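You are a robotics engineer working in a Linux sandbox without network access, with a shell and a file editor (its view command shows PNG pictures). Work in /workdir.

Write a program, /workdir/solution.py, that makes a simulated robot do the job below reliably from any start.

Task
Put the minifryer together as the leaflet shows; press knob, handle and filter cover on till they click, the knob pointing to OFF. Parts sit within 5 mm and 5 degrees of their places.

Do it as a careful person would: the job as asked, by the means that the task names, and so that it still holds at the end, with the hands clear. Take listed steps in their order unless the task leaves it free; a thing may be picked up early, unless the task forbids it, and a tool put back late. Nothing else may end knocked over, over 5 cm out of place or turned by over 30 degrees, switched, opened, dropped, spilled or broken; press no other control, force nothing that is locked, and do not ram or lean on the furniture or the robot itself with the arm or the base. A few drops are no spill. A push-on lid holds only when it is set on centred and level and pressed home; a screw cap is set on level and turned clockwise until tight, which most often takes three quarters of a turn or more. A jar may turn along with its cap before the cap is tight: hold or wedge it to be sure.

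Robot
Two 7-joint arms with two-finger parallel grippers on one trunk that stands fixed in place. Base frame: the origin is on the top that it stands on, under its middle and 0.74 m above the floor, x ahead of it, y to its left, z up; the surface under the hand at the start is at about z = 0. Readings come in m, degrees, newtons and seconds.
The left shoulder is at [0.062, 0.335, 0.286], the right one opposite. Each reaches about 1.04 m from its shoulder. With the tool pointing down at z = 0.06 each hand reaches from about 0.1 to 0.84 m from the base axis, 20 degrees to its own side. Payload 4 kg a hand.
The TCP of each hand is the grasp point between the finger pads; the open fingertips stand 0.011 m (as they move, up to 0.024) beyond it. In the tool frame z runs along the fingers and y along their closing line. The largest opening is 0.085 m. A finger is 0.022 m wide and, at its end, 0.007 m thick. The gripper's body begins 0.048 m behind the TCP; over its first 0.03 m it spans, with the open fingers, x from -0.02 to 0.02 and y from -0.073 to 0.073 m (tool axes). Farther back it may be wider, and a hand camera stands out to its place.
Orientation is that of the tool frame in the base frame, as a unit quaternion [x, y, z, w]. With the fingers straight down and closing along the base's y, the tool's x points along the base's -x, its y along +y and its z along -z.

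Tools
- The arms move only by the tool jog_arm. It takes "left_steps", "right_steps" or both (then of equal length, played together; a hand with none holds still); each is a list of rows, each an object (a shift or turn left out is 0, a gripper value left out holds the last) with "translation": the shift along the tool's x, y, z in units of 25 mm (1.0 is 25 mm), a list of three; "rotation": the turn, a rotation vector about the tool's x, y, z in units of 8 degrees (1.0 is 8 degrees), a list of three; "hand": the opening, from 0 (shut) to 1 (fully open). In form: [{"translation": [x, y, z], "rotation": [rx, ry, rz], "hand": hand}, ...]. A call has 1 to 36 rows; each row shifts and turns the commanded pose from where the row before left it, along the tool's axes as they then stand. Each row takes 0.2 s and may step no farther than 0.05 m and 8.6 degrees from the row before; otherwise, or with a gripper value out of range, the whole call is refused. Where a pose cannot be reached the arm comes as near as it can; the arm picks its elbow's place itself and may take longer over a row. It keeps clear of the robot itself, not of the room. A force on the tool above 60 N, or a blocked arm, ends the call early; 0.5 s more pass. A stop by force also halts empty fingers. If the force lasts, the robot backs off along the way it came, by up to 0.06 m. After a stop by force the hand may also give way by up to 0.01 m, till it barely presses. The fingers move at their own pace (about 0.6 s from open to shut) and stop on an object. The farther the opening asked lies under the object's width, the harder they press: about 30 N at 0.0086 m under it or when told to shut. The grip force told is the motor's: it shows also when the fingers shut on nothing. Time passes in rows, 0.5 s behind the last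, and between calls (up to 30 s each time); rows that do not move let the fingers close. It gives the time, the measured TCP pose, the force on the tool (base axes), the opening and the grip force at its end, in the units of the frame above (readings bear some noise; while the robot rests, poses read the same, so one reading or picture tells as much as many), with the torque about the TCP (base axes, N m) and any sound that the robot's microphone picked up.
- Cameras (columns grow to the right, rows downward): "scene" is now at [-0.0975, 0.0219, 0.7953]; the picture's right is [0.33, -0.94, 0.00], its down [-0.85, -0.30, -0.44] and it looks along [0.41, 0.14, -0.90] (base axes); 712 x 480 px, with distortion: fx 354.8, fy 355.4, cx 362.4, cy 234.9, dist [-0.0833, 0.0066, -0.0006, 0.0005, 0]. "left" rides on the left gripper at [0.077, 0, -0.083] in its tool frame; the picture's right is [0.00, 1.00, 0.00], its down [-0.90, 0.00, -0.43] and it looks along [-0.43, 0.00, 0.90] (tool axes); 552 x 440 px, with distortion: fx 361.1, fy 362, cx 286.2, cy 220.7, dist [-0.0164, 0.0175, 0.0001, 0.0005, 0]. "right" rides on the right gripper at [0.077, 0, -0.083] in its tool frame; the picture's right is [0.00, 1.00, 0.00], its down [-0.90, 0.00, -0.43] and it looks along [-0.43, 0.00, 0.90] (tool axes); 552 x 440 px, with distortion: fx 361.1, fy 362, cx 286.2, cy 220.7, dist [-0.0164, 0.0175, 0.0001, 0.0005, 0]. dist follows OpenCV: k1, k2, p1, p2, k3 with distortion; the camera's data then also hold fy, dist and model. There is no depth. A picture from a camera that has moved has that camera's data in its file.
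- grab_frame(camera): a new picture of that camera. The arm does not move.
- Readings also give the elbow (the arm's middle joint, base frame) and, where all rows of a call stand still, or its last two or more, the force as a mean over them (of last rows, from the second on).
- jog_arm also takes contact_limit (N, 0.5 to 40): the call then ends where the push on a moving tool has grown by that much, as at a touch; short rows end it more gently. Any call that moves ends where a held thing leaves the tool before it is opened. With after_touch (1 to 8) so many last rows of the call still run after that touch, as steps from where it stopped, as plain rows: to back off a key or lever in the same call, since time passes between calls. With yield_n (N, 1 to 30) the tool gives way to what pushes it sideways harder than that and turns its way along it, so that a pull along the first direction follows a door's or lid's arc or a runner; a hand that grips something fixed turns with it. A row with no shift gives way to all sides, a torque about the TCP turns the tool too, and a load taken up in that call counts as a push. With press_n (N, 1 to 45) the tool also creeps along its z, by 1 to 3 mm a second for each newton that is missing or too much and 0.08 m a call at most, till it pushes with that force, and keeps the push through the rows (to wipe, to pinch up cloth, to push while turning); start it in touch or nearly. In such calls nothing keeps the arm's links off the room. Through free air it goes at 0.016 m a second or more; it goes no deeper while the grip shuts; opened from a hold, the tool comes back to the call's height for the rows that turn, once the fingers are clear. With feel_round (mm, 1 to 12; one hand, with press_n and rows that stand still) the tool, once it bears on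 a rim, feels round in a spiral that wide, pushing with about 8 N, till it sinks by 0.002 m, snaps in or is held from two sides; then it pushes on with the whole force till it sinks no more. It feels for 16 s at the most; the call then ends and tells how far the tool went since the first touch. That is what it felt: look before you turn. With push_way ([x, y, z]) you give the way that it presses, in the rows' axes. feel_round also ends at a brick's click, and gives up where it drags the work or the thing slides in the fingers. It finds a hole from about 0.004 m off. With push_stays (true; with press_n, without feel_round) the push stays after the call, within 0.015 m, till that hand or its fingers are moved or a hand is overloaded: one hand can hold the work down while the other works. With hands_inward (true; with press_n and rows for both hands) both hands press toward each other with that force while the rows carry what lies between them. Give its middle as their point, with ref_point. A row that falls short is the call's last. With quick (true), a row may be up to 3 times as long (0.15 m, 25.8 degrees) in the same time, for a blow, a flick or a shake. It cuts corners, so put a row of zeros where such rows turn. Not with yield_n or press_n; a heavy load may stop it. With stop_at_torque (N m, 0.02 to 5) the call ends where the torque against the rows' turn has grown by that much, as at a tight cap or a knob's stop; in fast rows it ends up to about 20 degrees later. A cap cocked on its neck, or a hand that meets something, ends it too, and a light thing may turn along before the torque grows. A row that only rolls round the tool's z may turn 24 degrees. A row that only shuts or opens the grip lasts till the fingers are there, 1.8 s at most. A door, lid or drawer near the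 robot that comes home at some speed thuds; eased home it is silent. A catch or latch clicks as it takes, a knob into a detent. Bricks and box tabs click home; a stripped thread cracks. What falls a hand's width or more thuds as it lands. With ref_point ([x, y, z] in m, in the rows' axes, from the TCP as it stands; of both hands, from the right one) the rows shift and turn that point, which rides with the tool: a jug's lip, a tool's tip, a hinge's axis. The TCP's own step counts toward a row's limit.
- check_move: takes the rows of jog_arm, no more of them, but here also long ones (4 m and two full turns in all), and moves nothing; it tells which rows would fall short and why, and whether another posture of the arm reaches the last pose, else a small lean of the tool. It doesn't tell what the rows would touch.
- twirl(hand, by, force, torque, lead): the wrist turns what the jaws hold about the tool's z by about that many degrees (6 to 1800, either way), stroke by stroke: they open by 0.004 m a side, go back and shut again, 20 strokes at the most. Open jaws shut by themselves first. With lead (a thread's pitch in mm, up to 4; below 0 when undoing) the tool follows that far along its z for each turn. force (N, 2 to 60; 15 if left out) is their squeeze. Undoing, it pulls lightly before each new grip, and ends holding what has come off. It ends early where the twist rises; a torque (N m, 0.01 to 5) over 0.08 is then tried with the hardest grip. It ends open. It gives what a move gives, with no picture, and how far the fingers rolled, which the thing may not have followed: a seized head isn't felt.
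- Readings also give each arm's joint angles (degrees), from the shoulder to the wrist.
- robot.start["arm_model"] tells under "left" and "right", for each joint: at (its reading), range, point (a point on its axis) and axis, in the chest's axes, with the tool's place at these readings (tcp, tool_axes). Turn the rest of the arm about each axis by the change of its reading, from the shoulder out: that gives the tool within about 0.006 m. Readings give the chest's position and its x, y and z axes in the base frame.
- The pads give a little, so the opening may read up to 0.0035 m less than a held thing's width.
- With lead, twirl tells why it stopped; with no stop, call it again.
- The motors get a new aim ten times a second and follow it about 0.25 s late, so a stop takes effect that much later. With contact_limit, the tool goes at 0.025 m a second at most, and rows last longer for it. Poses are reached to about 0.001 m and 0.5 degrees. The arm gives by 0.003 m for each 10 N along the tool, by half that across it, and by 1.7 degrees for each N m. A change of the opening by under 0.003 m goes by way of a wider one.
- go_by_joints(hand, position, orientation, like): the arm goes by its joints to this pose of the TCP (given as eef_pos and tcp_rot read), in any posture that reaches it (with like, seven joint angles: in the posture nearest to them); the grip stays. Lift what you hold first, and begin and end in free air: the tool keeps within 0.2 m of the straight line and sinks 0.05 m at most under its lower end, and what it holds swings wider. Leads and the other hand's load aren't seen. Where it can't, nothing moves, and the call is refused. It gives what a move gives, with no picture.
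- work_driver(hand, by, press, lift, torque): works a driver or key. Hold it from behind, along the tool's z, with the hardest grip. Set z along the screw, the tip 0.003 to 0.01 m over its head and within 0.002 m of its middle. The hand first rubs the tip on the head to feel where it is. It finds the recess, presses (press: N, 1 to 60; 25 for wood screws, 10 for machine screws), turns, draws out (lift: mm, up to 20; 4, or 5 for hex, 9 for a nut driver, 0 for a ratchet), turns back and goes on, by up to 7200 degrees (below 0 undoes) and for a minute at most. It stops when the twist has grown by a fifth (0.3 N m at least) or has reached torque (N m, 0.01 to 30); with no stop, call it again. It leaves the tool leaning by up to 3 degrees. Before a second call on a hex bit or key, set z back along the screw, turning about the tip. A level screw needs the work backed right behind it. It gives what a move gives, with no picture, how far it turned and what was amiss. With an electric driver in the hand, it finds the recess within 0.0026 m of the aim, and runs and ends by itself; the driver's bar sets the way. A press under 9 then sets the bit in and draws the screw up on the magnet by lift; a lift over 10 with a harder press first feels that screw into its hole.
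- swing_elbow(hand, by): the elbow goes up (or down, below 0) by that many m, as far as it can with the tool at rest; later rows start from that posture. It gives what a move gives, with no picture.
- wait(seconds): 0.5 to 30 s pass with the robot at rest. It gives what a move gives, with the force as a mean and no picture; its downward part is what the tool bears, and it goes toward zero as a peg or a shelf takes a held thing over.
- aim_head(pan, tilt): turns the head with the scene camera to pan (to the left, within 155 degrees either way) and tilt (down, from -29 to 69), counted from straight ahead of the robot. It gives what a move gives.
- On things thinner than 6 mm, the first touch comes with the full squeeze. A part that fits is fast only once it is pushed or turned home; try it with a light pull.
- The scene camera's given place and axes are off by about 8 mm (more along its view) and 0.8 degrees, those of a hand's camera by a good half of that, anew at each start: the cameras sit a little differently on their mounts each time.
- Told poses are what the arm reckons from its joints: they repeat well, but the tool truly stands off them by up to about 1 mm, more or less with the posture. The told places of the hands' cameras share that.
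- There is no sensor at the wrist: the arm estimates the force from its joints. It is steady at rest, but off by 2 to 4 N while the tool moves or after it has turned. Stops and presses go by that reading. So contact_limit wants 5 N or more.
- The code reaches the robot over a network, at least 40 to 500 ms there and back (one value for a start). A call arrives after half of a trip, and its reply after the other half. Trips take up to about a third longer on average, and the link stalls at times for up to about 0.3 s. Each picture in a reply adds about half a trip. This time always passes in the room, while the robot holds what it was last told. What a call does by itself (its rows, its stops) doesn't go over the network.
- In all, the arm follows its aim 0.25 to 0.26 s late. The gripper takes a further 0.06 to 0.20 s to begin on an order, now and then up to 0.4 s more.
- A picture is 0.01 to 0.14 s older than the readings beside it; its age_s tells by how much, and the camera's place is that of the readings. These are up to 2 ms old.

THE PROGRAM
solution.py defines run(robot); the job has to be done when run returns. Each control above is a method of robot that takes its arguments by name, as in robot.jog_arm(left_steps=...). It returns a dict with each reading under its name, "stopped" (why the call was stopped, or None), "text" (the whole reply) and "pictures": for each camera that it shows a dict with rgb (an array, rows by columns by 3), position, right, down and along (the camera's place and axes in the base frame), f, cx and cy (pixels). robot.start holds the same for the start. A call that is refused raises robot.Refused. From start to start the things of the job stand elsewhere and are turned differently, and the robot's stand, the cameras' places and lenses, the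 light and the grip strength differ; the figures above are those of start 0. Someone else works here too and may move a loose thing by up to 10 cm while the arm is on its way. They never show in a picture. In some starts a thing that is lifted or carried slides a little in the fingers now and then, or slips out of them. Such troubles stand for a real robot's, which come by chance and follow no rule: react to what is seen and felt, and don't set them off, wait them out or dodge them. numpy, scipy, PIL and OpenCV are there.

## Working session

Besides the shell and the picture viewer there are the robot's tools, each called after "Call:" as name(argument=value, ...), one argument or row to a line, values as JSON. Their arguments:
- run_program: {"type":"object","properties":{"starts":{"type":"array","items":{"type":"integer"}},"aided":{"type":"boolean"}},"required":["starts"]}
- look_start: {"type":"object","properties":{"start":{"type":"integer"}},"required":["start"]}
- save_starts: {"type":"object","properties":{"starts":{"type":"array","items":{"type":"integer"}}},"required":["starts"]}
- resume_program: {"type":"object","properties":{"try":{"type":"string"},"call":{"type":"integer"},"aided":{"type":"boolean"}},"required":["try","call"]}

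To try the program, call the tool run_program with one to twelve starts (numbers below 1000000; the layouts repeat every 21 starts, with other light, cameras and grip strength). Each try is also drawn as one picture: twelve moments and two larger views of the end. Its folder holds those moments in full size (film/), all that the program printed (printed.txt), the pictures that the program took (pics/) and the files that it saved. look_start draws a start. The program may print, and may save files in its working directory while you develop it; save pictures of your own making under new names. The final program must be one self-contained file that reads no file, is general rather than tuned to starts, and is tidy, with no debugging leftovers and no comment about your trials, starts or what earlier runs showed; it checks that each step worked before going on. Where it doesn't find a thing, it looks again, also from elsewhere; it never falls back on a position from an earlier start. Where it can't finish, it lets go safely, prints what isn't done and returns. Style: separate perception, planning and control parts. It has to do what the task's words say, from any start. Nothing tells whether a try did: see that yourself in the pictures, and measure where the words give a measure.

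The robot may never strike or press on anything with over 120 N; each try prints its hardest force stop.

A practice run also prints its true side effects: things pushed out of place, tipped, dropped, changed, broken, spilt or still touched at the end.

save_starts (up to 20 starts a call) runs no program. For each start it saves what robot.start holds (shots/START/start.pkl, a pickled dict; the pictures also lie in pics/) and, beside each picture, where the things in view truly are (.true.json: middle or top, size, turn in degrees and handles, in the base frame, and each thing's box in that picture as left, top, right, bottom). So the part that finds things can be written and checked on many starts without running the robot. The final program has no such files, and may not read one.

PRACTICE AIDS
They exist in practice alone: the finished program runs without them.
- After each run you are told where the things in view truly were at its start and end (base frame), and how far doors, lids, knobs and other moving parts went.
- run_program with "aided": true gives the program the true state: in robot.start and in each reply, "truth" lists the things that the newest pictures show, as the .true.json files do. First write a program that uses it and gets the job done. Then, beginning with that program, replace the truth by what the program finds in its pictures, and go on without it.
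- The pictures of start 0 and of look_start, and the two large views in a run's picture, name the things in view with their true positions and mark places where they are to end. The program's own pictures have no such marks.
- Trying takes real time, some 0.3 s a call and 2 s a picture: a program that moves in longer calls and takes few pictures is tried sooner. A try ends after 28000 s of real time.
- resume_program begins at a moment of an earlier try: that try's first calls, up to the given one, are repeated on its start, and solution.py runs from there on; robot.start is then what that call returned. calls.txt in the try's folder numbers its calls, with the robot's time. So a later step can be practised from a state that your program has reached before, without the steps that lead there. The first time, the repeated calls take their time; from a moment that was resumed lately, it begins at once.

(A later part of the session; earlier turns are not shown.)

```bash
cd /workdir; cat > /tmp/a.py <<'E'
import json,pickle,numpy as np,cv2
for s in range(23):
    t=json.load(open(f'shots/{s}/pics/000_scene.true.json'))
    print(s)
    for th in t['things']:
        print('   ',th['name'].ljust(20),th['centre'],th['size'],th['yaw'],th['tilt'],th['foot_top_z'],{k:v for k,v in th.items() if k not in('name','centre','size','yaw','tilt','foot_top_z','box')})
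d=pickle.load(open('shots/0/start.pkl','rb'))
for k,v in d.items():
    if k!='pictures': print(k,v)
print({k:{a:(b if a!='rgb' else b.shape) for a,b in v.items()} for k,v in d['pictures'].items()})
for j in range(0,21,6):
    ims=[cv2.imread(f'shots/{s}/pics/000_scene.png') for s in range(j,j+6)]
    print([i.shape for i in ims])
    ims=[cv2.resize(i,(712,480)) for i in ims]
    cv2.imwrite(f'/tmp/m{j}.png',np.vstack([np.hstack(ims[i:i+2]) for i in (0,2,4)]))
E
python3 /tmp/a.py
```

```text
0
    minifryer housing    [0.4, 0.184, 0.062] [0.172, 0.265, 0.124] -90.0 0 [0.0, 0.124] {}
    oil pan              [0.183, 0.585, 0.058] [0.168, 0.178, 0.1] 7.0 0 [0.008, 0.108] {}
    control head         [0.561, -0.297, 0.084] [0.117, 0.199, 0.156] 98.0 8 [-0.003, 0.172] {}
    small fry basket     [0.439, 0.491, 0.06] [0.13, 0.187, 0.104] -175.0 0 [0.008, 0.112] {}
    minifryer lid        [0.435, -0.051, 0.034] [0.168, 0.178, 0.052] -90.0 0 [0.008, 0.06] {}
    grease filter        [0.178, 0.018, 0.01] [0.057, 0.037, 0.009] 14.0 10 [0.0, 0.02] {}
    heat knob            [0.131, -0.146, 0.011] [0.032, 0.032, 0.022] 107.0 0 [0.0, 0.022] {}
    basket handle        [0.22, 0.214, 0.009] [0.026, 0.097, 0.018] 25.0 0 [0.0, 0.018] {}
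    filter cover         [0.251, -0.292, 0.013] [0.072, 0.052, 0.013] -170.0 12 [0.0, 0.026] {}
    blue prep board      [0.365, -0.121, 0.004] [0.33, 0.34, 0.008] -90.0 0 [0.0, 0.008] {}
    minifryer leaflet    [0.65, 0.193, 0.133] [0.42, 0.193, 0.265] -89.0 0 [0.0, 0.265] {}
1
    minifryer housing    [0.362, 0.025, 0.062] [0.172, 0.265, 0.124] -92.0 0 [0.0, 0.124] {}
    oil pan              [0.23, 0.364, 0.058] [0.168, 0.178, 0.1] 89.0 0 [0.008, 0.108] {}
    control head         [0.188, -0.482, 0.082] [0.117, 0.199, 0.156] -78.0 6 [-0.001, 0.166] {}
    small fry basket     [0.432, 0.309, 0.06] [0.13, 0.187, 0.104] -172.0 0 [0.008, 0.112] {}
    minifryer lid        [0.404, -0.191, 0.034] [0.168, 0.178, 0.052] -86.0 0 [0.008, 0.06] {}
    grease filter        [0.149, -0.207, 0.01] [0.057, 0.037, 0.009] 148.0 9 [0.0, 0.02] {}
    heat knob            [0.481, -0.507, 0.011] [0.032, 0.032, 0.022] -12.0 0 [0.0, 0.022] {}
    basket handle        [0.252, 0.19, 0.017] [0.026, 0.097, 0.018] 114.0 0 [0.008, 0.026] {}
    filter cover         [0.254, -0.223, 0.015] [0.072, 0.052, 0.013] 133.0 0 [0.008, 0.021] {}
    minifryer leaflet    [0.647, 0.028, 0.133] [0.42, 0.193, 0.265] -91.0 0 [0.0, 0.265] {}
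    blue prep board      [0.34, -0.266, 0.004] [0.33, 0.34, 0.008] -86.0 0 [0.0, 0.008] {}
2
    minifryer housing    [0.382, 0.205, 0.062] [0.172, 0.265, 0.124] -87.0 0 [0.0, 0.124] {}
    oil pan              [0.206, 0.584, 0.058] [0.168, 0.178, 0.1] 67.0 0 [0.008, 0.108] {}
    control head         [0.52, -0.298, 0.082] [0.117, 0.199, 0.156] 9.0 3 [-0.001, 0.165] {}
    small fry basket     [0.435, 0.539, 0.06] [0.13, 0.187, 0.104] 8.0 0 [0.008, 0.112] {}
    minifryer lid        [0.374, -0.042, 0.034] [0.168, 0.178, 0.052] 158.0 0 [0.008, 0.06] {}
    grease filter        [0.115, 0.014, 0.005] [0.057, 0.037, 0.009] -90.0 0 [0.0, 0.009] {}
    heat knob            [0.267, -0.221, 0.019] [0.032, 0.032, 0.022] -120.0 0 [0.008, 0.03] {}
    basket handle        [0.16, 0.262, 0.009] [0.026, 0.097, 0.018] -42.0 0 [0.0, 0.018] {}
    filter cover         [0.187, -0.087, 0.013] [0.072, 0.052, 0.013] 32.0 9 [0.0, 0.027] {}
    blue prep board      [0.365, -0.071, 0.004] [0.33, 0.34, 0.008] -90.0 0 [0.0, 0.008] {}
    minifryer leaflet    [0.65, 0.36, 0.133] [0.42, 0.193, 0.265] -90.0 0 [0.0, 0.265] {}
3
    minifryer housing    [0.4, 0.234, 0.062] [0.172, 0.265, 0.124] -90.0 0 [0.0, 0.124] {}
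    oil pan              [0.184, 0.552, 0.057] [0.168, 0.178, 0.1] -146.0 4 [-0.001, 0.116] {}
    control head         [0.438, -0.285, 0.086] [0.117, 0.199, 0.156] 143.0 6 [-0.003, 0.175] {}
    small fry basket     [0.46, 0.493, 0.06] [0.13, 0.187, 0.104] -180.0 0 [0.008, 0.112] {}
    minifryer lid        [0.424, -0.052, 0.034] [0.168, 0.178, 0.052] -93.0 0 [0.008, 0.06] {}
    grease filter        [0.241, -0.062, 0.013] [0.057, 0.037, 0.009] 107.0 0 [0.008, 0.017] {}
    heat knob            [0.264, -0.147, 0.019] [0.032, 0.032, 0.022] -88.0 0 [0.008, 0.03] {}
    basket handle        [0.187, 0.384, 0.016] [0.026, 0.097, 0.018] 118.0 8 [0.0, 0.032] {}
    filter cover         [0.179, 0.129, 0.007] [0.072, 0.052, 0.013] 142.0 0 [0.0, 0.013] {}
    minifryer leaflet    [0.649, 0.207, 0.133] [0.42, 0.193, 0.265] -90.0 0 [0.0, 0.265] {}
    blue prep board      [0.35, -0.118, 0.004] [0.33, 0.34, 0.008] -93.0 0 [0.0, 0.008] {}
    white prep board     [0.365, 0.524, 0.004] [0.3, 0.34, 0.008] -90.0 0 [0.0, 0.008] {}
4
    minifryer housing    [0.195, 0.13, 0.062] [0.172, 0.265, 0.124] 86.0 0 [0.0, 0.124] {}
    oil pan              [0.2, 0.507, 0.058] [0.168, 0.178, 0.1] 97.0 0 [0.008, 0.108] {}
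    control head         [0.461, -0.311, 0.085] [0.117, 0.199, 0.156] -78.0 0 [0.007, 0.163] {}
    small fry basket     [0.384, 0.371, 0.06] [0.13, 0.187, 0.104] -177.0 0 [0.008, 0.112] {}
    minifryer lid        [0.435, -0.101, 0.034] [0.168, 0.178, 0.052] -90.0 0 [0.008, 0.06] {}
    grease filter        [0.191, -0.218, 0.011] [0.057, 0.037, 0.009] 98.0 18 [0.0, 0.023] {}
    heat knob            [0.266, -0.245, 0.019] [0.032, 0.032, 0.022] 160.0 0 [0.008, 0.03] {}
    basket handle        [0.394, 0.141, 0.009] [0.026, 0.097, 0.018] 178.0 0 [0.0, 0.018] {}
    filter cover         [0.232, -0.071, 0.015] [0.072, 0.052, 0.013] -36.0 0 [0.008, 0.021] {}
    blue prep board      [0.365, -0.171, 0.004] [0.33, 0.34, 0.008] -90.0 0 [0.0, 0.008] {}
    minifryer leaflet    [0.648, 0.125, 0.133] [0.42, 0.193, 0.265] -89.0 0 [0.0, 0.265] {}
5
    minifryer housing    [0.311, 0.213, 0.062] [0.172, 0.265, 0.124] -94.0 0 [0.0, 0.124] {}
    oil pan              [0.203, 0.561, 0.058] [0.168, 0.178, 0.1] 78.0 0 [0.008, 0.108] {}
    control head         [0.498, -0.24, 0.085] [0.117, 0.199, 0.156] -32.0 0 [0.007, 0.163] {}
    small fry basket     [0.453, 0.575, 0.06] [0.13, 0.187, 0.104] 50.0 0 [0.008, 0.112] {}
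    minifryer lid        [0.435, -0.001, 0.034] [0.168, 0.178, 0.052] -90.0 0 [0.008, 0.06] {}
    grease filter        [0.215, 0.03, 0.013] [0.057, 0.037, 0.009] 34.0 0 [0.008, 0.017] {}
    heat knob            [0.17, -0.3, 0.011] [0.032, 0.032, 0.022] 152.0 0 [0.0, 0.022] {}
    basket handle        [0.187, 0.419, 0.016] [0.026, 0.097, 0.018] 109.0 8 [0.0, 0.032] {}
    filter cover         [0.163, -0.182, 0.011] [0.072, 0.052, 0.013] 161.0 6 [0.0, 0.022] {}
    blue prep board      [0.365, -0.071, 0.004] [0.33, 0.34, 0.008] -90.0 0 [0.0, 0.008] {}
    minifryer leaflet    [0.645, 0.234, 0.133] [0.42, 0.193, 0.265] -90.0 0 [0.0, 0.265] {}
6
    minifryer housing    [0.39, 0.231, 0.062] [0.172, 0.265, 0.124] -96.0 0 [0.0, 0.124] {}
    oil pan              [0.262, 0.681, 0.058] [0.168, 0.178, 0.1] 96.0 0 [0.008, 0.108] {}
    control head         [0.61, -0.216, 0.082] [0.117, 0.199, 0.156] 101.0 3 [-0.001, 0.165] {}
    small fry basket     [0.437, 0.49, 0.06] [0.13, 0.187, 0.104] 173.0 0 [0.008, 0.112] {}
    minifryer lid        [0.435, -0.001, 0.034] [0.168, 0.178, 0.052] -90.0 0 [0.008, 0.06] {}
    grease filter        [0.112, 0.043, 0.005] [0.057, 0.037, 0.009] -66.0 0 [0.0, 0.009] {}
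    heat knob            [0.31, -0.019, 0.019] [0.032, 0.032, 0.022] -25.0 0 [0.008, 0.03] {}
    basket handle        [0.226, 0.466, 0.017] [0.026, 0.097, 0.018] -173.0 0 [0.008, 0.026] {}
    filter cover         [0.319, -0.189, 0.015] [0.072, 0.052, 0.013] 149.0 0 [0.008, 0.021] {}
    minifryer leaflet    [0.653, 0.218, 0.133] [0.42, 0.193, 0.265] -90.0 0 [0.0, 0.265] {}
    blue prep board      [0.365, -0.071, 0.004] [0.33, 0.34, 0.008] -90.0 0 [0.0, 0.008] {}
    white prep board     [0.347, 0.533, 0.004] [0.3, 0.34, 0.008] -97.0 0 [0.0, 0.008] {}
7
    minifryer housing    [0.392, 0.118, 0.062] [0.172, 0.265, 0.124] -95.0 0 [0.0, 0.124] {}
    oil pan              [0.239, 0.54, 0.058] [0.168, 0.178, 0.1] 109.0 0 [0.008, 0.108] {}
    control head         [0.489, -0.317, 0.085] [0.117, 0.199, 0.156] 12.0 0 [0.007, 0.163] {}
    small fry basket     [0.447, 0.386, 0.06] [0.13, 0.187, 0.104] -176.0 0 [0.008, 0.112] {}
    minifryer lid        [0.435, -0.101, 0.034] [0.168, 0.178, 0.052] -90.0 0 [0.008, 0.06] {}
    grease filter        [0.29, -0.041, 0.013] [0.057, 0.037, 0.009] 164.0 0 [0.008, 0.017] {}
    heat knob            [0.355, -0.331, 0.019] [0.032, 0.032, 0.022] 97.0 0 [0.008, 0.03] {}
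    basket handle        [0.202, 0.34, 0.017] [0.026, 0.097, 0.018] 168.0 0 [0.008, 0.026] {}
    filter cover         [0.159, 0.043, 0.007] [0.072, 0.052, 0.013] 163.0 0 [0.0, 0.013] {}
    minifryer leaflet    [0.65, 0.145, 0.133] [0.42, 0.193, 0.265] -90.0 0 [0.0, 0.265] {}
    blue prep board      [0.365, -0.171, 0.004] [0.33, 0.34, 0.008] -90.0 0 [0.0, 0.008] {}
    white prep board     [0.35, 0.41, 0.004] [0.3, 0.34, 0.008] -86.0 0 [0.0, 0.008] {}
8
    minifryer housing    [0.387, 0.25, 0.062] [0.172, 0.265, 0.124] -86.0 0 [0.0, 0.124] {}
    oil pan              [0.28, 0.578, 0.058] [0.168, 0.178, 0.1] -92.0 0 [0.008, 0.108] {}
    control head         [0.507, -0.207, 0.085] [0.117, 0.199, 0.156] 89.0 0 [0.007, 0.163] {}
    small fry basket     [0.443, 0.487, 0.06] [0.13, 0.187, 0.104] 178.0 0 [0.008, 0.112] {}
    minifryer lid        [0.435, -0.001, 0.034] [0.168, 0.178, 0.052] -90.0 0 [0.008, 0.06] {}
    grease filter        [0.297, 0.088, 0.013] [0.057, 0.037, 0.009] -94.0 0 [0.008, 0.017] {}
    heat knob            [0.389, -0.306, 0.011] [0.032, 0.032, 0.022] 58.0 0 [0.0, 0.022] {}
    basket handle        [0.257, 0.4, 0.017] [0.026, 0.097, 0.018] -103.0 0 [0.008, 0.026] {}
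    filter cover         [0.289, -0.15, 0.015] [0.072, 0.052, 0.013] -129.0 0 [0.008, 0.021] {}
    blue prep board      [0.365, -0.071, 0.004] [0.33, 0.34, 0.008] -90.0 0 [0.0, 0.008] {}
    minifryer leaflet    [0.645, 0.234, 0.133] [0.42, 0.193, 0.265] -90.0 0 [0.0, 0.265] {}
9
    minifryer housing    [0.385, 0.242, 0.062] [0.172, 0.265, 0.124] -87.0 0 [0.0, 0.124] {}
    oil pan              [0.224, 0.658, 0.058] [0.168, 0.178, 0.1] -47.0 0 [0.008, 0.108] {}
    control head         [0.429, -0.219, 0.085] [0.117, 0.199, 0.156] 55.0 0 [0.007, 0.163] {}
    small fry basket     [0.442, 0.498, 0.06] [0.13, 0.187, 0.104] -177.0 0 [0.008, 0.112] {}
    minifryer lid        [0.403, 0.008, 0.034] [0.168, 0.178, 0.052] -88.0 0 [0.008, 0.06] {}
    grease filter        [0.232, 0.087, 0.013] [0.057, 0.037, 0.009] 48.0 0 [0.008, 0.017] {}
    heat knob            [0.183, -0.173, 0.019] [0.032, 0.032, 0.022] -93.0 0 [0.008, 0.03] {}
    basket handle        [0.209, 0.35, 0.015] [0.026, 0.097, 0.018] -2.0 7 [0.0, 0.03] {}
    filter cover         [0.138, -0.088, 0.011] [0.072, 0.052, 0.013] -79.0 8 [0.0, 0.022] {}
    minifryer leaflet    [0.643, 0.266, 0.133] [0.42, 0.193, 0.265] -90.0 0 [0.0, 0.265] {}
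    blue prep board      [0.336, -0.064, 0.004] [0.33, 0.34, 0.008] -88.0 0 [0.0, 0.008] {}
10
    minifryer housing    [0.385, -0.164, 0.062] [0.172, 0.265, 0.124] -96.0 0 [0.0, 0.124] {}
    oil pan              [0.27, 0.191, 0.058] [0.168, 0.178, 0.1] -89.0 0 [0.008, 0.108] {}
    control head         [0.407, -0.569, 0.085] [0.117, 0.199, 0.156] 86.0 0 [0.007, 0.163] {}
    small fry basket     [0.469, 0.195, 0.06] [0.13, 0.187, 0.104] 159.0 0 [0.008, 0.112] {}
    minifryer lid        [0.435, -0.401, 0.034] [0.168, 0.178, 0.052] -90.0 0 [0.008, 0.06] {}
    grease filter        [0.186, -0.259, 0.005] [0.057, 0.037, 0.009] -177.0 0 [0.0, 0.009] {}
    heat knob            [0.117, -0.667, 0.011] [0.032, 0.032, 0.022] 107.0 0 [0.0, 0.022] {}
    basket handle        [0.384, 0.008, 0.017] [0.026, 0.097, 0.018] 33.0 0 [0.008, 0.026] {}
    filter cover         [0.222, -0.409, 0.015] [0.072, 0.052, 0.013] 138.0 0 [0.008, 0.021] {}
    minifryer leaflet    [0.645, -0.166, 0.133] [0.42, 0.193, 0.265] -90.0 0 [0.0, 0.265] {}
    blue prep board      [0.365, -0.471, 0.004] [0.33, 0.34, 0.008] -90.0 0 [0.0, 0.008] {}
    white prep board     [0.341, 0.138, 0.004] [0.3, 0.34, 0.008] -89.0 0 [0.0, 0.008] {}
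11
    minifryer housing    [0.393, -0.155, 0.062] [0.172, 0.265, 0.124] -84.0 0 [0.0, 0.124] {}
    oil pan              [0.192, 0.116, 0.058] [0.168, 0.178, 0.1] 132.0 0 [0.008, 0.108] {}
    control head         [0.461, -0.62, 0.085] [0.117, 0.199, 0.156] 2.0 0 [0.007, 0.163] {}
    small fry basket     [0.451, 0.1, 0.06] [0.13, 0.187, 0.104] 180.0 0 [0.008, 0.112] {}
    minifryer lid        [0.435, -0.401, 0.034] [0.168, 0.178, 0.052] -90.0 0 [0.008, 0.06] {}
    grease filter        [0.037, -0.496, 0.005] [0.057, 0.037, 0.009] -26.0 0 [0.0, 0.009] {}
    heat knob            [0.198, -0.253, 0.011] [0.032, 0.032, 0.022] 132.0 0 [0.0, 0.022] {}
    basket handle        [0.128, -0.131, 0.009] [0.026, 0.097, 0.018] -81.0 0 [0.0, 0.018] {}
    filter cover         [0.191, -0.372, 0.014] [0.072, 0.052, 0.013] -175.0 11 [0.0, 0.028] {}
    minifryer leaflet    [0.645, -0.166, 0.133] [0.42, 0.193, 0.265] -90.0 0 [0.0, 0.265] {}
    blue prep board      [0.365, -0.471, 0.004] [0.33, 0.34, 0.008] -90.0 0 [0.0, 0.008] {}
    white prep board     [0.356, 0.132, 0.004] [0.3, 0.34, 0.008] -90.0 0 [0.0, 0.008] {}
12
    minifryer housing    [0.377, 0.185, 0.062] [0.172, 0.265, 0.124] -95.0 0 [0.0, 0.124] {}
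    oil pan              [0.208, 0.595, 0.058] [0.168, 0.178, 0.1] 103.0 0 [0.008, 0.108] {}
    control head         [0.5, -0.348, 0.082] [0.117, 0.199, 0.156] -26.0 3 [-0.001, 0.165] {}
    small fry basket     [0.453, 0.473, 0.06] [0.13, 0.187, 0.104] -179.0 0 [0.008, 0.112] {}
    minifryer lid        [0.435, -0.051, 0.034] [0.168, 0.178, 0.052] -90.0 0 [0.008, 0.06] {}
    grease filter        [0.181, -0.059, 0.01] [0.057, 0.037, 0.009] -30.0 10 [0.0, 0.02] {}
    heat knob            [0.266, -0.325, 0.011] [0.032, 0.032, 0.022] 107.0 0 [0.0, 0.022] {}
    basket handle        [0.243, 0.414, 0.017] [0.026, 0.097, 0.018] 54.0 0 [0.008, 0.026] {}
    filter cover         [0.203, -0.172, 0.015] [0.072, 0.052, 0.013] 89.0 0 [0.008, 0.021] {}
    blue prep board      [0.365, -0.121, 0.004] [0.33, 0.34, 0.008] -90.0 0 [0.0, 0.008] {}
    minifryer leaflet    [0.645, 0.184, 0.133] [0.42, 0.193, 0.265] -90.0 0 [0.0, 0.265] {}
13
    minifryer housing    [0.352, 0.245, 0.062] [0.172, 0.265, 0.124] -77.0 0 [0.0, 0.124] {}
    oil pan              [0.178, 0.637, 0.057] [0.168, 0.178, 0.1] -53.0 4 [-0.001, 0.115] {}
    control head         [0.562, -0.231, 0.083] [0.117, 0.199, 0.156] 92.0 3 [-0.001, 0.167] {}
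    small fry basket     [0.46, 0.493, 0.06] [0.13, 0.187, 0.104] -180.0 0 [0.008, 0.112] {}
    minifryer lid        [0.363, 0.022, 0.034] [0.168, 0.178, 0.052] 4.0 0 [0.008, 0.06] {}
    grease filter        [0.106, 0.211, 0.005] [0.057, 0.037, 0.009] 104.0 0 [0.0, 0.009] {}
    heat knob            [0.213, -0.173, 0.019] [0.032, 0.032, 0.022] 52.0 0 [0.008, 0.03] {}
    basket handle        [0.308, 0.403, 0.017] [0.026, 0.097, 0.018] 106.0 0 [0.008, 0.026] {}
    filter cover         [0.173, -0.046, 0.012] [0.072, 0.052, 0.013] 19.0 7 [0.0, 0.024] {}
    minifryer leaflet    [0.645, 0.234, 0.133] [0.42, 0.193, 0.265] -90.0 0 [0.0, 0.265] {}
    blue prep board      [0.365, -0.071, 0.004] [0.33, 0.34, 0.008] -90.0 0 [0.0, 0.008] {}
14
    minifryer housing    [0.358, 0.221, 0.062] [0.172, 0.265, 0.124] -91.0 0 [0.0, 0.124] {}
    oil pan              [0.256, 0.626, 0.058] [0.168, 0.178, 0.1] -110.0 0 [0.008, 0.108] {}
    control head         [0.495, -0.266, 0.083] [0.117, 0.199, 0.156] 72.0 3 [-0.001, 0.167] {}
    small fry basket     [0.441, 0.496, 0.06] [0.13, 0.187, 0.104] 177.0 0 [0.008, 0.112] {}
    minifryer lid        [0.419, -0.01, 0.034] [0.168, 0.178, 0.052] -89.0 0 [0.008, 0.06] {}
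    grease filter        [0.162, -0.202, 0.009] [0.057, 0.037, 0.009] 104.0 10 [0.0, 0.017] {}
    heat knob            [0.264, -0.054, 0.019] [0.032, 0.032, 0.022] -179.0 0 [0.008, 0.03] {}
    basket handle        [0.292, 0.405, 0.017] [0.026, 0.097, 0.018] -126.0 0 [0.008, 0.026] {}
    filter cover         [0.146, 0.173, 0.007] [0.072, 0.052, 0.013] 26.0 0 [0.0, 0.013] {}
    blue prep board      [0.351, -0.082, 0.004] [0.33, 0.34, 0.008] -89.0 0 [0.0, 0.008] {}
    minifryer leaflet    [0.65, 0.263, 0.133] [0.42, 0.193, 0.265] -91.0 0 [0.0, 0.265] {}
15
    minifryer housing    [0.319, 0.224, 0.062] [0.172, 0.265, 0.124] 75.0 0 [0.0, 0.124] {}
    oil pan              [0.274, 0.579, 0.058] [0.168, 0.178, 0.1] -93.0 0 [0.008, 0.108] {}
    control head         [0.348, -0.263, 0.085] [0.117, 0.199, 0.156] 3.0 0 [0.007, 0.163] {}
    small fry basket     [0.434, 0.483, 0.06] [0.13, 0.187, 0.104] 177.0 0 [0.008, 0.112] {}
    minifryer lid        [0.519, -0.097, 0.031] [0.168, 0.178, 0.052] -90.0 4 [-0.001, 0.062] {}
    grease filter        [0.482, 0.053, 0.013] [0.057, 0.037, 0.009] 130.0 0 [0.008, 0.017] {}
    heat knob            [0.131, -0.254, 0.011] [0.032, 0.032, 0.022] 26.0 0 [0.0, 0.022] {}
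    basket handle        [0.259, 0.415, 0.017] [0.026, 0.097, 0.018] -110.0 0 [0.008, 0.026] {}
    filter cover         [0.242, -0.095, 0.015] [0.072, 0.052, 0.013] 145.0 0 [0.008, 0.021] {}
    blue prep board      [0.365, -0.071, 0.004] [0.33, 0.34, 0.008] -90.0 0 [0.0, 0.008] {}
    minifryer leaflet    [0.645, 0.234, 0.133] [0.42, 0.193, 0.265] -90.0 0 [0.0, 0.265] {}
16
    minifryer housing    [0.383, 0.24, 0.062] [0.172, 0.265, 0.124] -85.0 0 [0.0, 0.124] {}
    oil pan              [0.189, 0.62, 0.058] [0.168, 0.178, 0.1] -69.0 0 [0.008, 0.108] {}
    control head         [0.534, -0.312, 0.082] [0.117, 0.199, 0.156] -5.0 3 [-0.001, 0.164] {}
    small fry basket     [0.429, 0.508, 0.06] [0.13, 0.187, 0.104] 178.0 0 [0.008, 0.112] {}
    minifryer lid        [0.277, -0.01, 0.034] [0.168, 0.178, 0.052] -177.0 0 [0.008, 0.06] {}
    grease filter        [0.246, -0.139, 0.013] [0.057, 0.037, 0.009] -2.0 0 [0.008, 0.017] {}
    heat knob            [0.416, -0.18, 0.019] [0.032, 0.032, 0.022] 44.0 0 [0.008, 0.03] {}
    basket handle        [0.133, 0.187, 0.009] [0.026, 0.097, 0.018] 145.0 0 [0.0, 0.018] {}
    filter cover         [0.298, -0.329, 0.007] [0.072, 0.052, 0.013] 158.0 0 [0.0, 0.013] {}
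    minifryer leaflet    [0.648, 0.229, 0.133] [0.42, 0.193, 0.265] -91.0 0 [0.0, 0.265] {}
    blue prep board      [0.365, -0.071, 0.004] [0.33, 0.34, 0.008] -90.0 0 [0.0, 0.008] {}
17
    minifryer housing    [0.35, 0.234, 0.062] [0.172, 0.265, 0.124] -90.0 0 [0.0, 0.124] {}
    oil pan              [0.222, 0.558, 0.058] [0.168, 0.178, 0.1] 167.0 0 [0.008, 0.108] {}
    control head         [0.385, -0.258, 0.084] [0.117, 0.199, 0.156] -75.0 5 [-0.001, 0.169] {}
    small fry basket     [0.407, 0.49, 0.06] [0.13, 0.187, 0.104] 180.0 0 [0.008, 0.112] {}
    minifryer lid        [0.376, -0.004, 0.034] [0.168, 0.178, 0.052] -89.0 0 [0.008, 0.06] {}
    grease filter        [0.147, 0.16, 0.005] [0.057, 0.037, 0.009] -122.0 0 [0.0, 0.009] {}
    heat knob            [0.138, 0.029, 0.019] [0.032, 0.032, 0.022] 118.0 0 [0.008, 0.03] {}
    basket handle        [0.253, 0.389, 0.017] [0.026, 0.097, 0.018] 168.0 0 [0.008, 0.026] {}
    filter cover         [0.218, 0.02, 0.015] [0.072, 0.052, 0.013] -19.0 0 [0.008, 0.021] {}
    blue prep board      [0.308, -0.075, 0.004] [0.33, 0.34, 0.008] -89.0 0 [0.0, 0.008] {}
    minifryer leaflet    [0.597, 0.226, 0.133] [0.42, 0.193, 0.265] -90.0 0 [0.0, 0.265] {}
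18
    minifryer housing    [0.4, 0.206, 0.062] [0.172, 0.265, 0.124] -91.0 0 [0.0, 0.124] {}
    oil pan              [0.195, 0.624, 0.058] [0.168, 0.178, 0.1] -172.0 0 [0.008, 0.108] {}
    control head         [0.548, -0.222, 0.085] [0.117, 0.199, 0.156] 95.0 0 [0.007, 0.163] {}
    small fry basket     [0.439, 0.498, 0.06] [0.13, 0.187, 0.104] -176.0 0 [0.008, 0.112] {}
    minifryer lid        [0.421, -0.015, 0.034] [0.168, 0.178, 0.052] -88.0 0 [0.008, 0.06] {}
    grease filter        [0.32, -0.223, 0.013] [0.057, 0.037, 0.009] -133.0 0 [0.008, 0.017] {}
    heat knob            [0.21, 0.161, 0.011] [0.032, 0.032, 0.022] -83.0 0 [0.0, 0.022] {}
    basket handle        [0.155, 0.234, 0.009] [0.026, 0.097, 0.018] 120.0 0 [0.0, 0.018] {}
    filter cover         [0.184, -0.213, 0.014] [0.072, 0.052, 0.013] -112.0 11 [0.0, 0.028] {}
    minifryer leaflet    [0.645, 0.234, 0.133] [0.42, 0.193, 0.265] -90.0 0 [0.0, 0.265] {}
    blue prep board      [0.354, -0.087, 0.004] [0.33, 0.34, 0.008] -88.0 0 [0.0, 0.008] {}
    white prep board     [0.341, 0.523, 0.004] [0.3, 0.34, 0.008] -86.0 0 [0.0, 0.008] {}
19
    minifryer housing    [0.381, 0.236, 0.062] [0.172, 0.265, 0.124] -88.0 0 [0.0, 0.124] {}
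    oil pan              [0.226, 0.493, 0.058] [0.168, 0.178, 0.1] -34.0 0 [0.008, 0.108] {}
    control head         [0.389, -0.324, 0.077] [0.117, 0.199, 0.156] 50.0 0 [-0.001, 0.155] {}
    small fry basket     [0.421, 0.488, 0.06] [0.13, 0.187, 0.104] 168.0 0 [0.008, 0.112] {}
    minifryer lid        [0.336, -0.066, 0.034] [0.168, 0.178, 0.052] -85.0 0 [0.008, 0.06] {}
    grease filter        [0.166, 0.095, 0.009] [0.057, 0.037, 0.009] -158.0 7 [0.0, 0.017] {}
    heat knob            [0.281, 0.066, 0.019] [0.032, 0.032, 0.022] -101.0 0 [0.008, 0.03] {}
    basket handle        [0.164, 0.263, 0.009] [0.026, 0.097, 0.018] -172.0 0 [0.0, 0.018] {}
    filter cover         [0.167, -0.033, 0.011] [0.072, 0.052, 0.013] -1.0 7 [0.0, 0.022] {}
    blue prep board      [0.365, -0.071, 0.004] [0.33, 0.34, 0.008] -90.0 0 [0.0, 0.008] {}
    minifryer leaflet    [0.645, 0.234, 0.133] [0.42, 0.193, 0.265] -90.0 0 [0.0, 0.265] {}
20
    minifryer housing    [0.246, 0.142, 0.062] [0.172, 0.265, 0.124] -92.0 0 [0.0, 0.124] {}
    oil pan              [0.276, 0.484, 0.058] [0.168, 0.178, 0.1] -88.0 0 [0.008, 0.108] {}
    control head         [0.518, -0.373, 0.082] [0.117, 0.199, 0.156] 2.0 3 [-0.001, 0.165] {}
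    small fry basket     [0.444, 0.403, 0.06] [0.13, 0.187, 0.104] -178.0 0 [0.008, 0.112] {}
    minifryer lid        [0.435, -0.101, 0.034] [0.168, 0.178, 0.052] -90.0 0 [0.008, 0.06] {}
    grease filter        [0.175, -0.221, 0.01] [0.057, 0.037, 0.009] 153.0 9 [0.0, 0.019] {}
    heat knob            [0.273, -0.038, 0.019] [0.032, 0.032, 0.022] -126.0 0 [0.008, 0.03] {}
    basket handle        [0.269, 0.341, 0.017] [0.026, 0.097, 0.018] -39.0 0 [0.008, 0.026] {}
    filter cover         [0.314, -0.408, 0.007] [0.072, 0.052, 0.013] -101.0 0 [0.0, 0.013] {}
    minifryer leaflet    [0.647, 0.12, 0.133] [0.42, 0.193, 0.265] -89.0 0 [0.0, 0.265] {}
    blue prep board      [0.365, -0.171, 0.004] [0.33, 0.34, 0.008] -90.0 0 [0.0, 0.008] {}
21
    minifryer housing    [0.4, 0.184, 0.062] [0.172, 0.265, 0.124] -90.0 0 [0.0, 0.124] {}
    oil pan              [0.184, 0.585, 0.058] [0.168, 0.178, 0.1] 7.0 0 [0.008, 0.108] {}
    control head         [0.561, -0.297, 0.084] [0.117, 0.199, 0.156] 98.0 8 [-0.003, 0.172] {}
    small fry basket     [0.439, 0.491, 0.06] [0.13, 0.187, 0.104] -175.0 0 [0.008, 0.112] {}
    minifryer lid        [0.435, -0.051, 0.034] [0.168, 0.178, 0.052] -90.0 0 [0.008, 0.06] {}
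    grease filter        [0.178, 0.018, 0.01] [0.057, 0.037, 0.009] 14.0 10 [0.0, 0.02] {}
    heat knob            [0.131, -0.146, 0.011] [0.032, 0.032, 0.022] 107.0 0 [0.0, 0.022] {}
    basket handle        [0.22, 0.214, 0.009] [0.026, 0.097, 0.018] 25.0 0 [0.0, 0.018] {}
    filter cover         [0.251, -0.292, 0.013] [0.072, 0.052, 0.013] -171.0 12 [0.0, 0.026] {}
    blue prep board      [0.365, -0.121, 0.004] [0.33, 0.34, 0.008] -90.0 0 [0.0, 0.008] {}
    minifryer leaflet    [0.65, 0.193, 0.133] [0.42, 0.193, 0.265] -89.0 0 [0.0, 0.265] {}
22
    minifryer housing    [0.362, 0.025, 0.062] [0.172, 0.265, 0.124] -92.0 0 [0.0, 0.124] {}
    oil pan              [0.23, 0.364, 0.058] [0.168, 0.178, 0.1] 89.0 0 [0.008, 0.108] {}
    control head         [0.188, -0.482, 0.082] [0.117, 0.199, 0.156] -78.0 6 [-0.001, 0.166] {}
    small fry basket     [0.432, 0.309, 0.06] [0.13, 0.187, 0.104] -172.0 0 [0.008, 0.112] {}
    minifryer lid        [0.404, -0.191, 0.034] [0.168, 0.178, 0.052] -86.0 0 [0.008, 0.06] {}
    grease filter        [0.149, -0.207, 0.01] [0.057, 0.037, 0.009] 148.0 9 [0.0, 0.02] {}
    heat knob            [0.481, -0.507, 0.011] [0.032, 0.032, 0.022] -12.0 0 [0.0, 0.022] {}
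    basket handle        [0.252, 0.19, 0.017] [0.026, 0.097, 0.018] 114.0 0 [0.008, 0.026] {}
    filter cover         [0.254, -0.223, 0.015] [0.072, 0.052, 0.013] 133.0 0 [0.008, 0.021] {}
    blue prep board      [0.34, -0.266, 0.004] [0.33, 0.34, 0.008] -86.0 0 [0.0, 0.008] {}
    minifryer leaflet    [0.647, 0.028, 0.133] [0.42, 0.193, 0.265] -91.0 0 [0.0, 0.265] {}
stopped None
text t: 0.0
left_eef_pos: [0.4549, 0.0667, 0.3803]
left_tcp_rot: [-0.001, 1.0, 0.0, 0.0]
left_wrist_force: [0.0, 0.0, 0.0]
left_torque: [0.0, 0.0, 0.0]
left_width: 0.0853
left_finger_force: 0.0
left_joint angles: [21.7, 23.9, -20.3, 64.2, 8.1, 93.2, 140.0]
left_elbow: [0.2189, 0.2729, 0.671]
right_eef_pos: [0.4617, -0.2871, 0.3246]
right_tcp_rot: [0.0, 1.0, 0.0, 0.0]
right_wrist_force: [0.0, 0.0, 0.0]
right_torque: [0.0, 0.0, 0.0]
right_width: 0.0853
right_finger_force: 0.1
right_joint angles: [-41.9, 32.7, -80.5, 86.6, 32.2, 87.7, 141.7]
right_elbow: [0.218, -0.486, 0.643]
chest position: [0.0001, 0.0001, 0.286]
chest axes: [[1.0, 0.0004, 0.0], [-0.0004, 1.0, 0.0], [0.0, 0.0, 1.0]]
head pan, tilt: [19.3, 64.2]
t 0.0
left_eef_pos [0.4549, 0.0667, 0.3803]
left_tcp_rot [-0.001, 1.0, 0.0, 0.0]
left_wrist_force [0.0, 0.0, 0.0]
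left_torque [0.0, 0.0, 0.0]
left_width 0.0853
left_finger_force 0.0
left_joint angles [21.7, 23.9, -20.3, 64.2, 8.1, 93.2, 140.0]
left_elbow [0.2189, 0.2729, 0.671]
right_eef_pos [0.4617, -0.2871, 0.3246]
right_tcp_rot [0.0, 1.0, 0.0, 0.0]
right_wrist_force [0.0, 0.0, 0.0]
right_torque [0.0, 0.0, 0.0]
right_width 0.0853
right_finger_force 0.1
right_joint angles [-41.9, 32.7, -80.5, 86.6, 32.2, 87.7, 141.7]
right_elbow [0.218, -0.486, 0.643]
chest position [0.0001, 0.0001, 0.286]
chest axes [[1.0, 0.0004, 0.0], [-0.0004, 1.0, 0.0], [0.0, 0.0, 1.0]]
head pan, tilt [19.3, 64.2]
arm_model {'left': {'at': [21.71, 23.92, -20.33, 64.16, 8.12, 93.25, 140.0], 'range': [[-175.0, 175.0], [-126.0, 126.0], [-175.0, 175.0], [2.0, 145.0], [-175.0, 175.0], [-117.0, 117.0], [-175.0, 175.0]], 'point': [[0.06, 0.33, -0.1283], [0.062, 0.335, 0.0], [0.1436, 0.3094, 0.1924], [0.2187, 0.273, 0.3856], [0.3741, 0.1346, 0.3982], [0.4551, 0.0665, 0.4041], [0.455, 0.0664, 0.2367]], 'axis': [[0.0, 0.0, -1.0], [0.3699, 0.9291, 0.0], [0.3766, -0.15, 0.9141], [0.6419, 0.7537, -0.1408], [0.7653, -0.6412, 0.0562], [0.6422, 0.7665, 0.0003], [-0.0001, 0.0005, -1.0]], 'slides': [False, False, False, False, False, False, False], 'tcp': [0.4549, 0.0665, 0.0946], 'tool_axes': [[-1.0, -0.0008, 0.0001], [-0.0008, 1.0, 0.0005], [-0.0001, 0.0005, -1.0]]}, 'right': {'at': [-41.9, 32.72, -80.46, 86.62, 32.23, 87.69, 141.73], 'range': [[-175.0, 175.0], [-126.0, 126.0], [-175.0, 175.0], [2.0, 145.0], [-175.0, 175.0], [-117.0, 117.0], [-175.0, 175.0]], 'point': [[0.06, -0.33, -0.1283], [0.0564, -0.334, 0.0], [0.1368, -0.4147, 0.177], [0.2182, -0.4863, 0.3574], [0.3785, -0.3531, 0.3526], [0.4616, -0.2874, 0.3484], [0.4615, -0.2872, 0.1809]], 'axis': [[0.0, 0.0, 1.0], [0.6679, 0.7443, 0.0], [-0.4023, 0.361, -0.8414], [-0.5069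, 0.6774, 0.533], [-0.7848, -0.6185, 0.0397], [-0.619, 0.7854, 0.0001], [-0.0004, -0.0005, 1.0]], 'slides': [False, False, False, False, False, False, False], 'tcp': [0.4616, -0.2871, 0.0389], 'tool_axes': [[-1.0, 0.0006, -0.0004], [0.0006, 1.0, 0.0005], [0.0004, 0.0005, -1.0]]}}
{'scene': {'position': array([-0.0975,  0.0219,  0.7953]), 'right': array([ 0.3315, -0.9434,  0.    ]), 'down': array([-0.8491, -0.2984, -0.4358]), 'along': array([ 0.4112,  0.1445, -0.9   ]), 'f': 354.8, 'cx': 362.4, 'cy': 234.9, 'fy': 355.4, 'dist': array([-0.0833,  0.0066, -0.0006,  0.0005,  0.    ]), 'model': 'radial', 'age_s': 0.042, 'rgb': (480, 712, 3)}, 'right': {'position': array([ 0.3842, -0.2872,  0.4081]), 'right': array([4.0e-04, 1.0e+00, 1.9e-03]), 'down': array([ 0.9019, -0.0012,  0.432 ]), 'along': array([ 0.432 ,  0.0015, -0.9019]), 'f': 361.1, 'cx': 286.2, 'cy': 220.7, 'fy': 362.0, 'dist': array([-0.0164,  0.0175,  0.0001,  0.0005,  0.    ]), 'model': 'radial', 'age_s': 0.042, 'rgb': (440, 552, 3)}, 'left': {'position': array([0.3783, 0.0665, 0.4631]), 'right': array([-0.0011,  1.    ,  0.0017]), 'down': array([9.022e-01, 3.000e-04, 4.312e-01]), 'along': array([ 0.4312,  0.0019, -0.9023]), 'f': 361.1, 'cx': 286.2, 'cy': 220.7, 'fy': 362.0, 'dist': array([-0.0164,  0.0175,  0.0001,  0.0005,  0.    ]), 'model': 'radial', 'age_s': 0.025, 'rgb': (440, 552, 3)}}
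[(480, 712, 3), (480, 712, 3), (480, 712, 3), (480, 712, 3), (480, 712, 3), (480, 712, 3)]
[(480, 712, 3), (480, 712, 3), (480, 712, 3), (480, 712, 3), (480, 712, 3), (480, 712, 3)]
[(480, 712, 3), (480, 712, 3), (480, 712, 3), (480, 712, 3), (480, 712, 3), (480, 712, 3)]
[(480, 712, 3), (480, 712, 3), (480, 712, 3), (480, 712, 3), (480, 712, 3), (480, 712, 3)]
```

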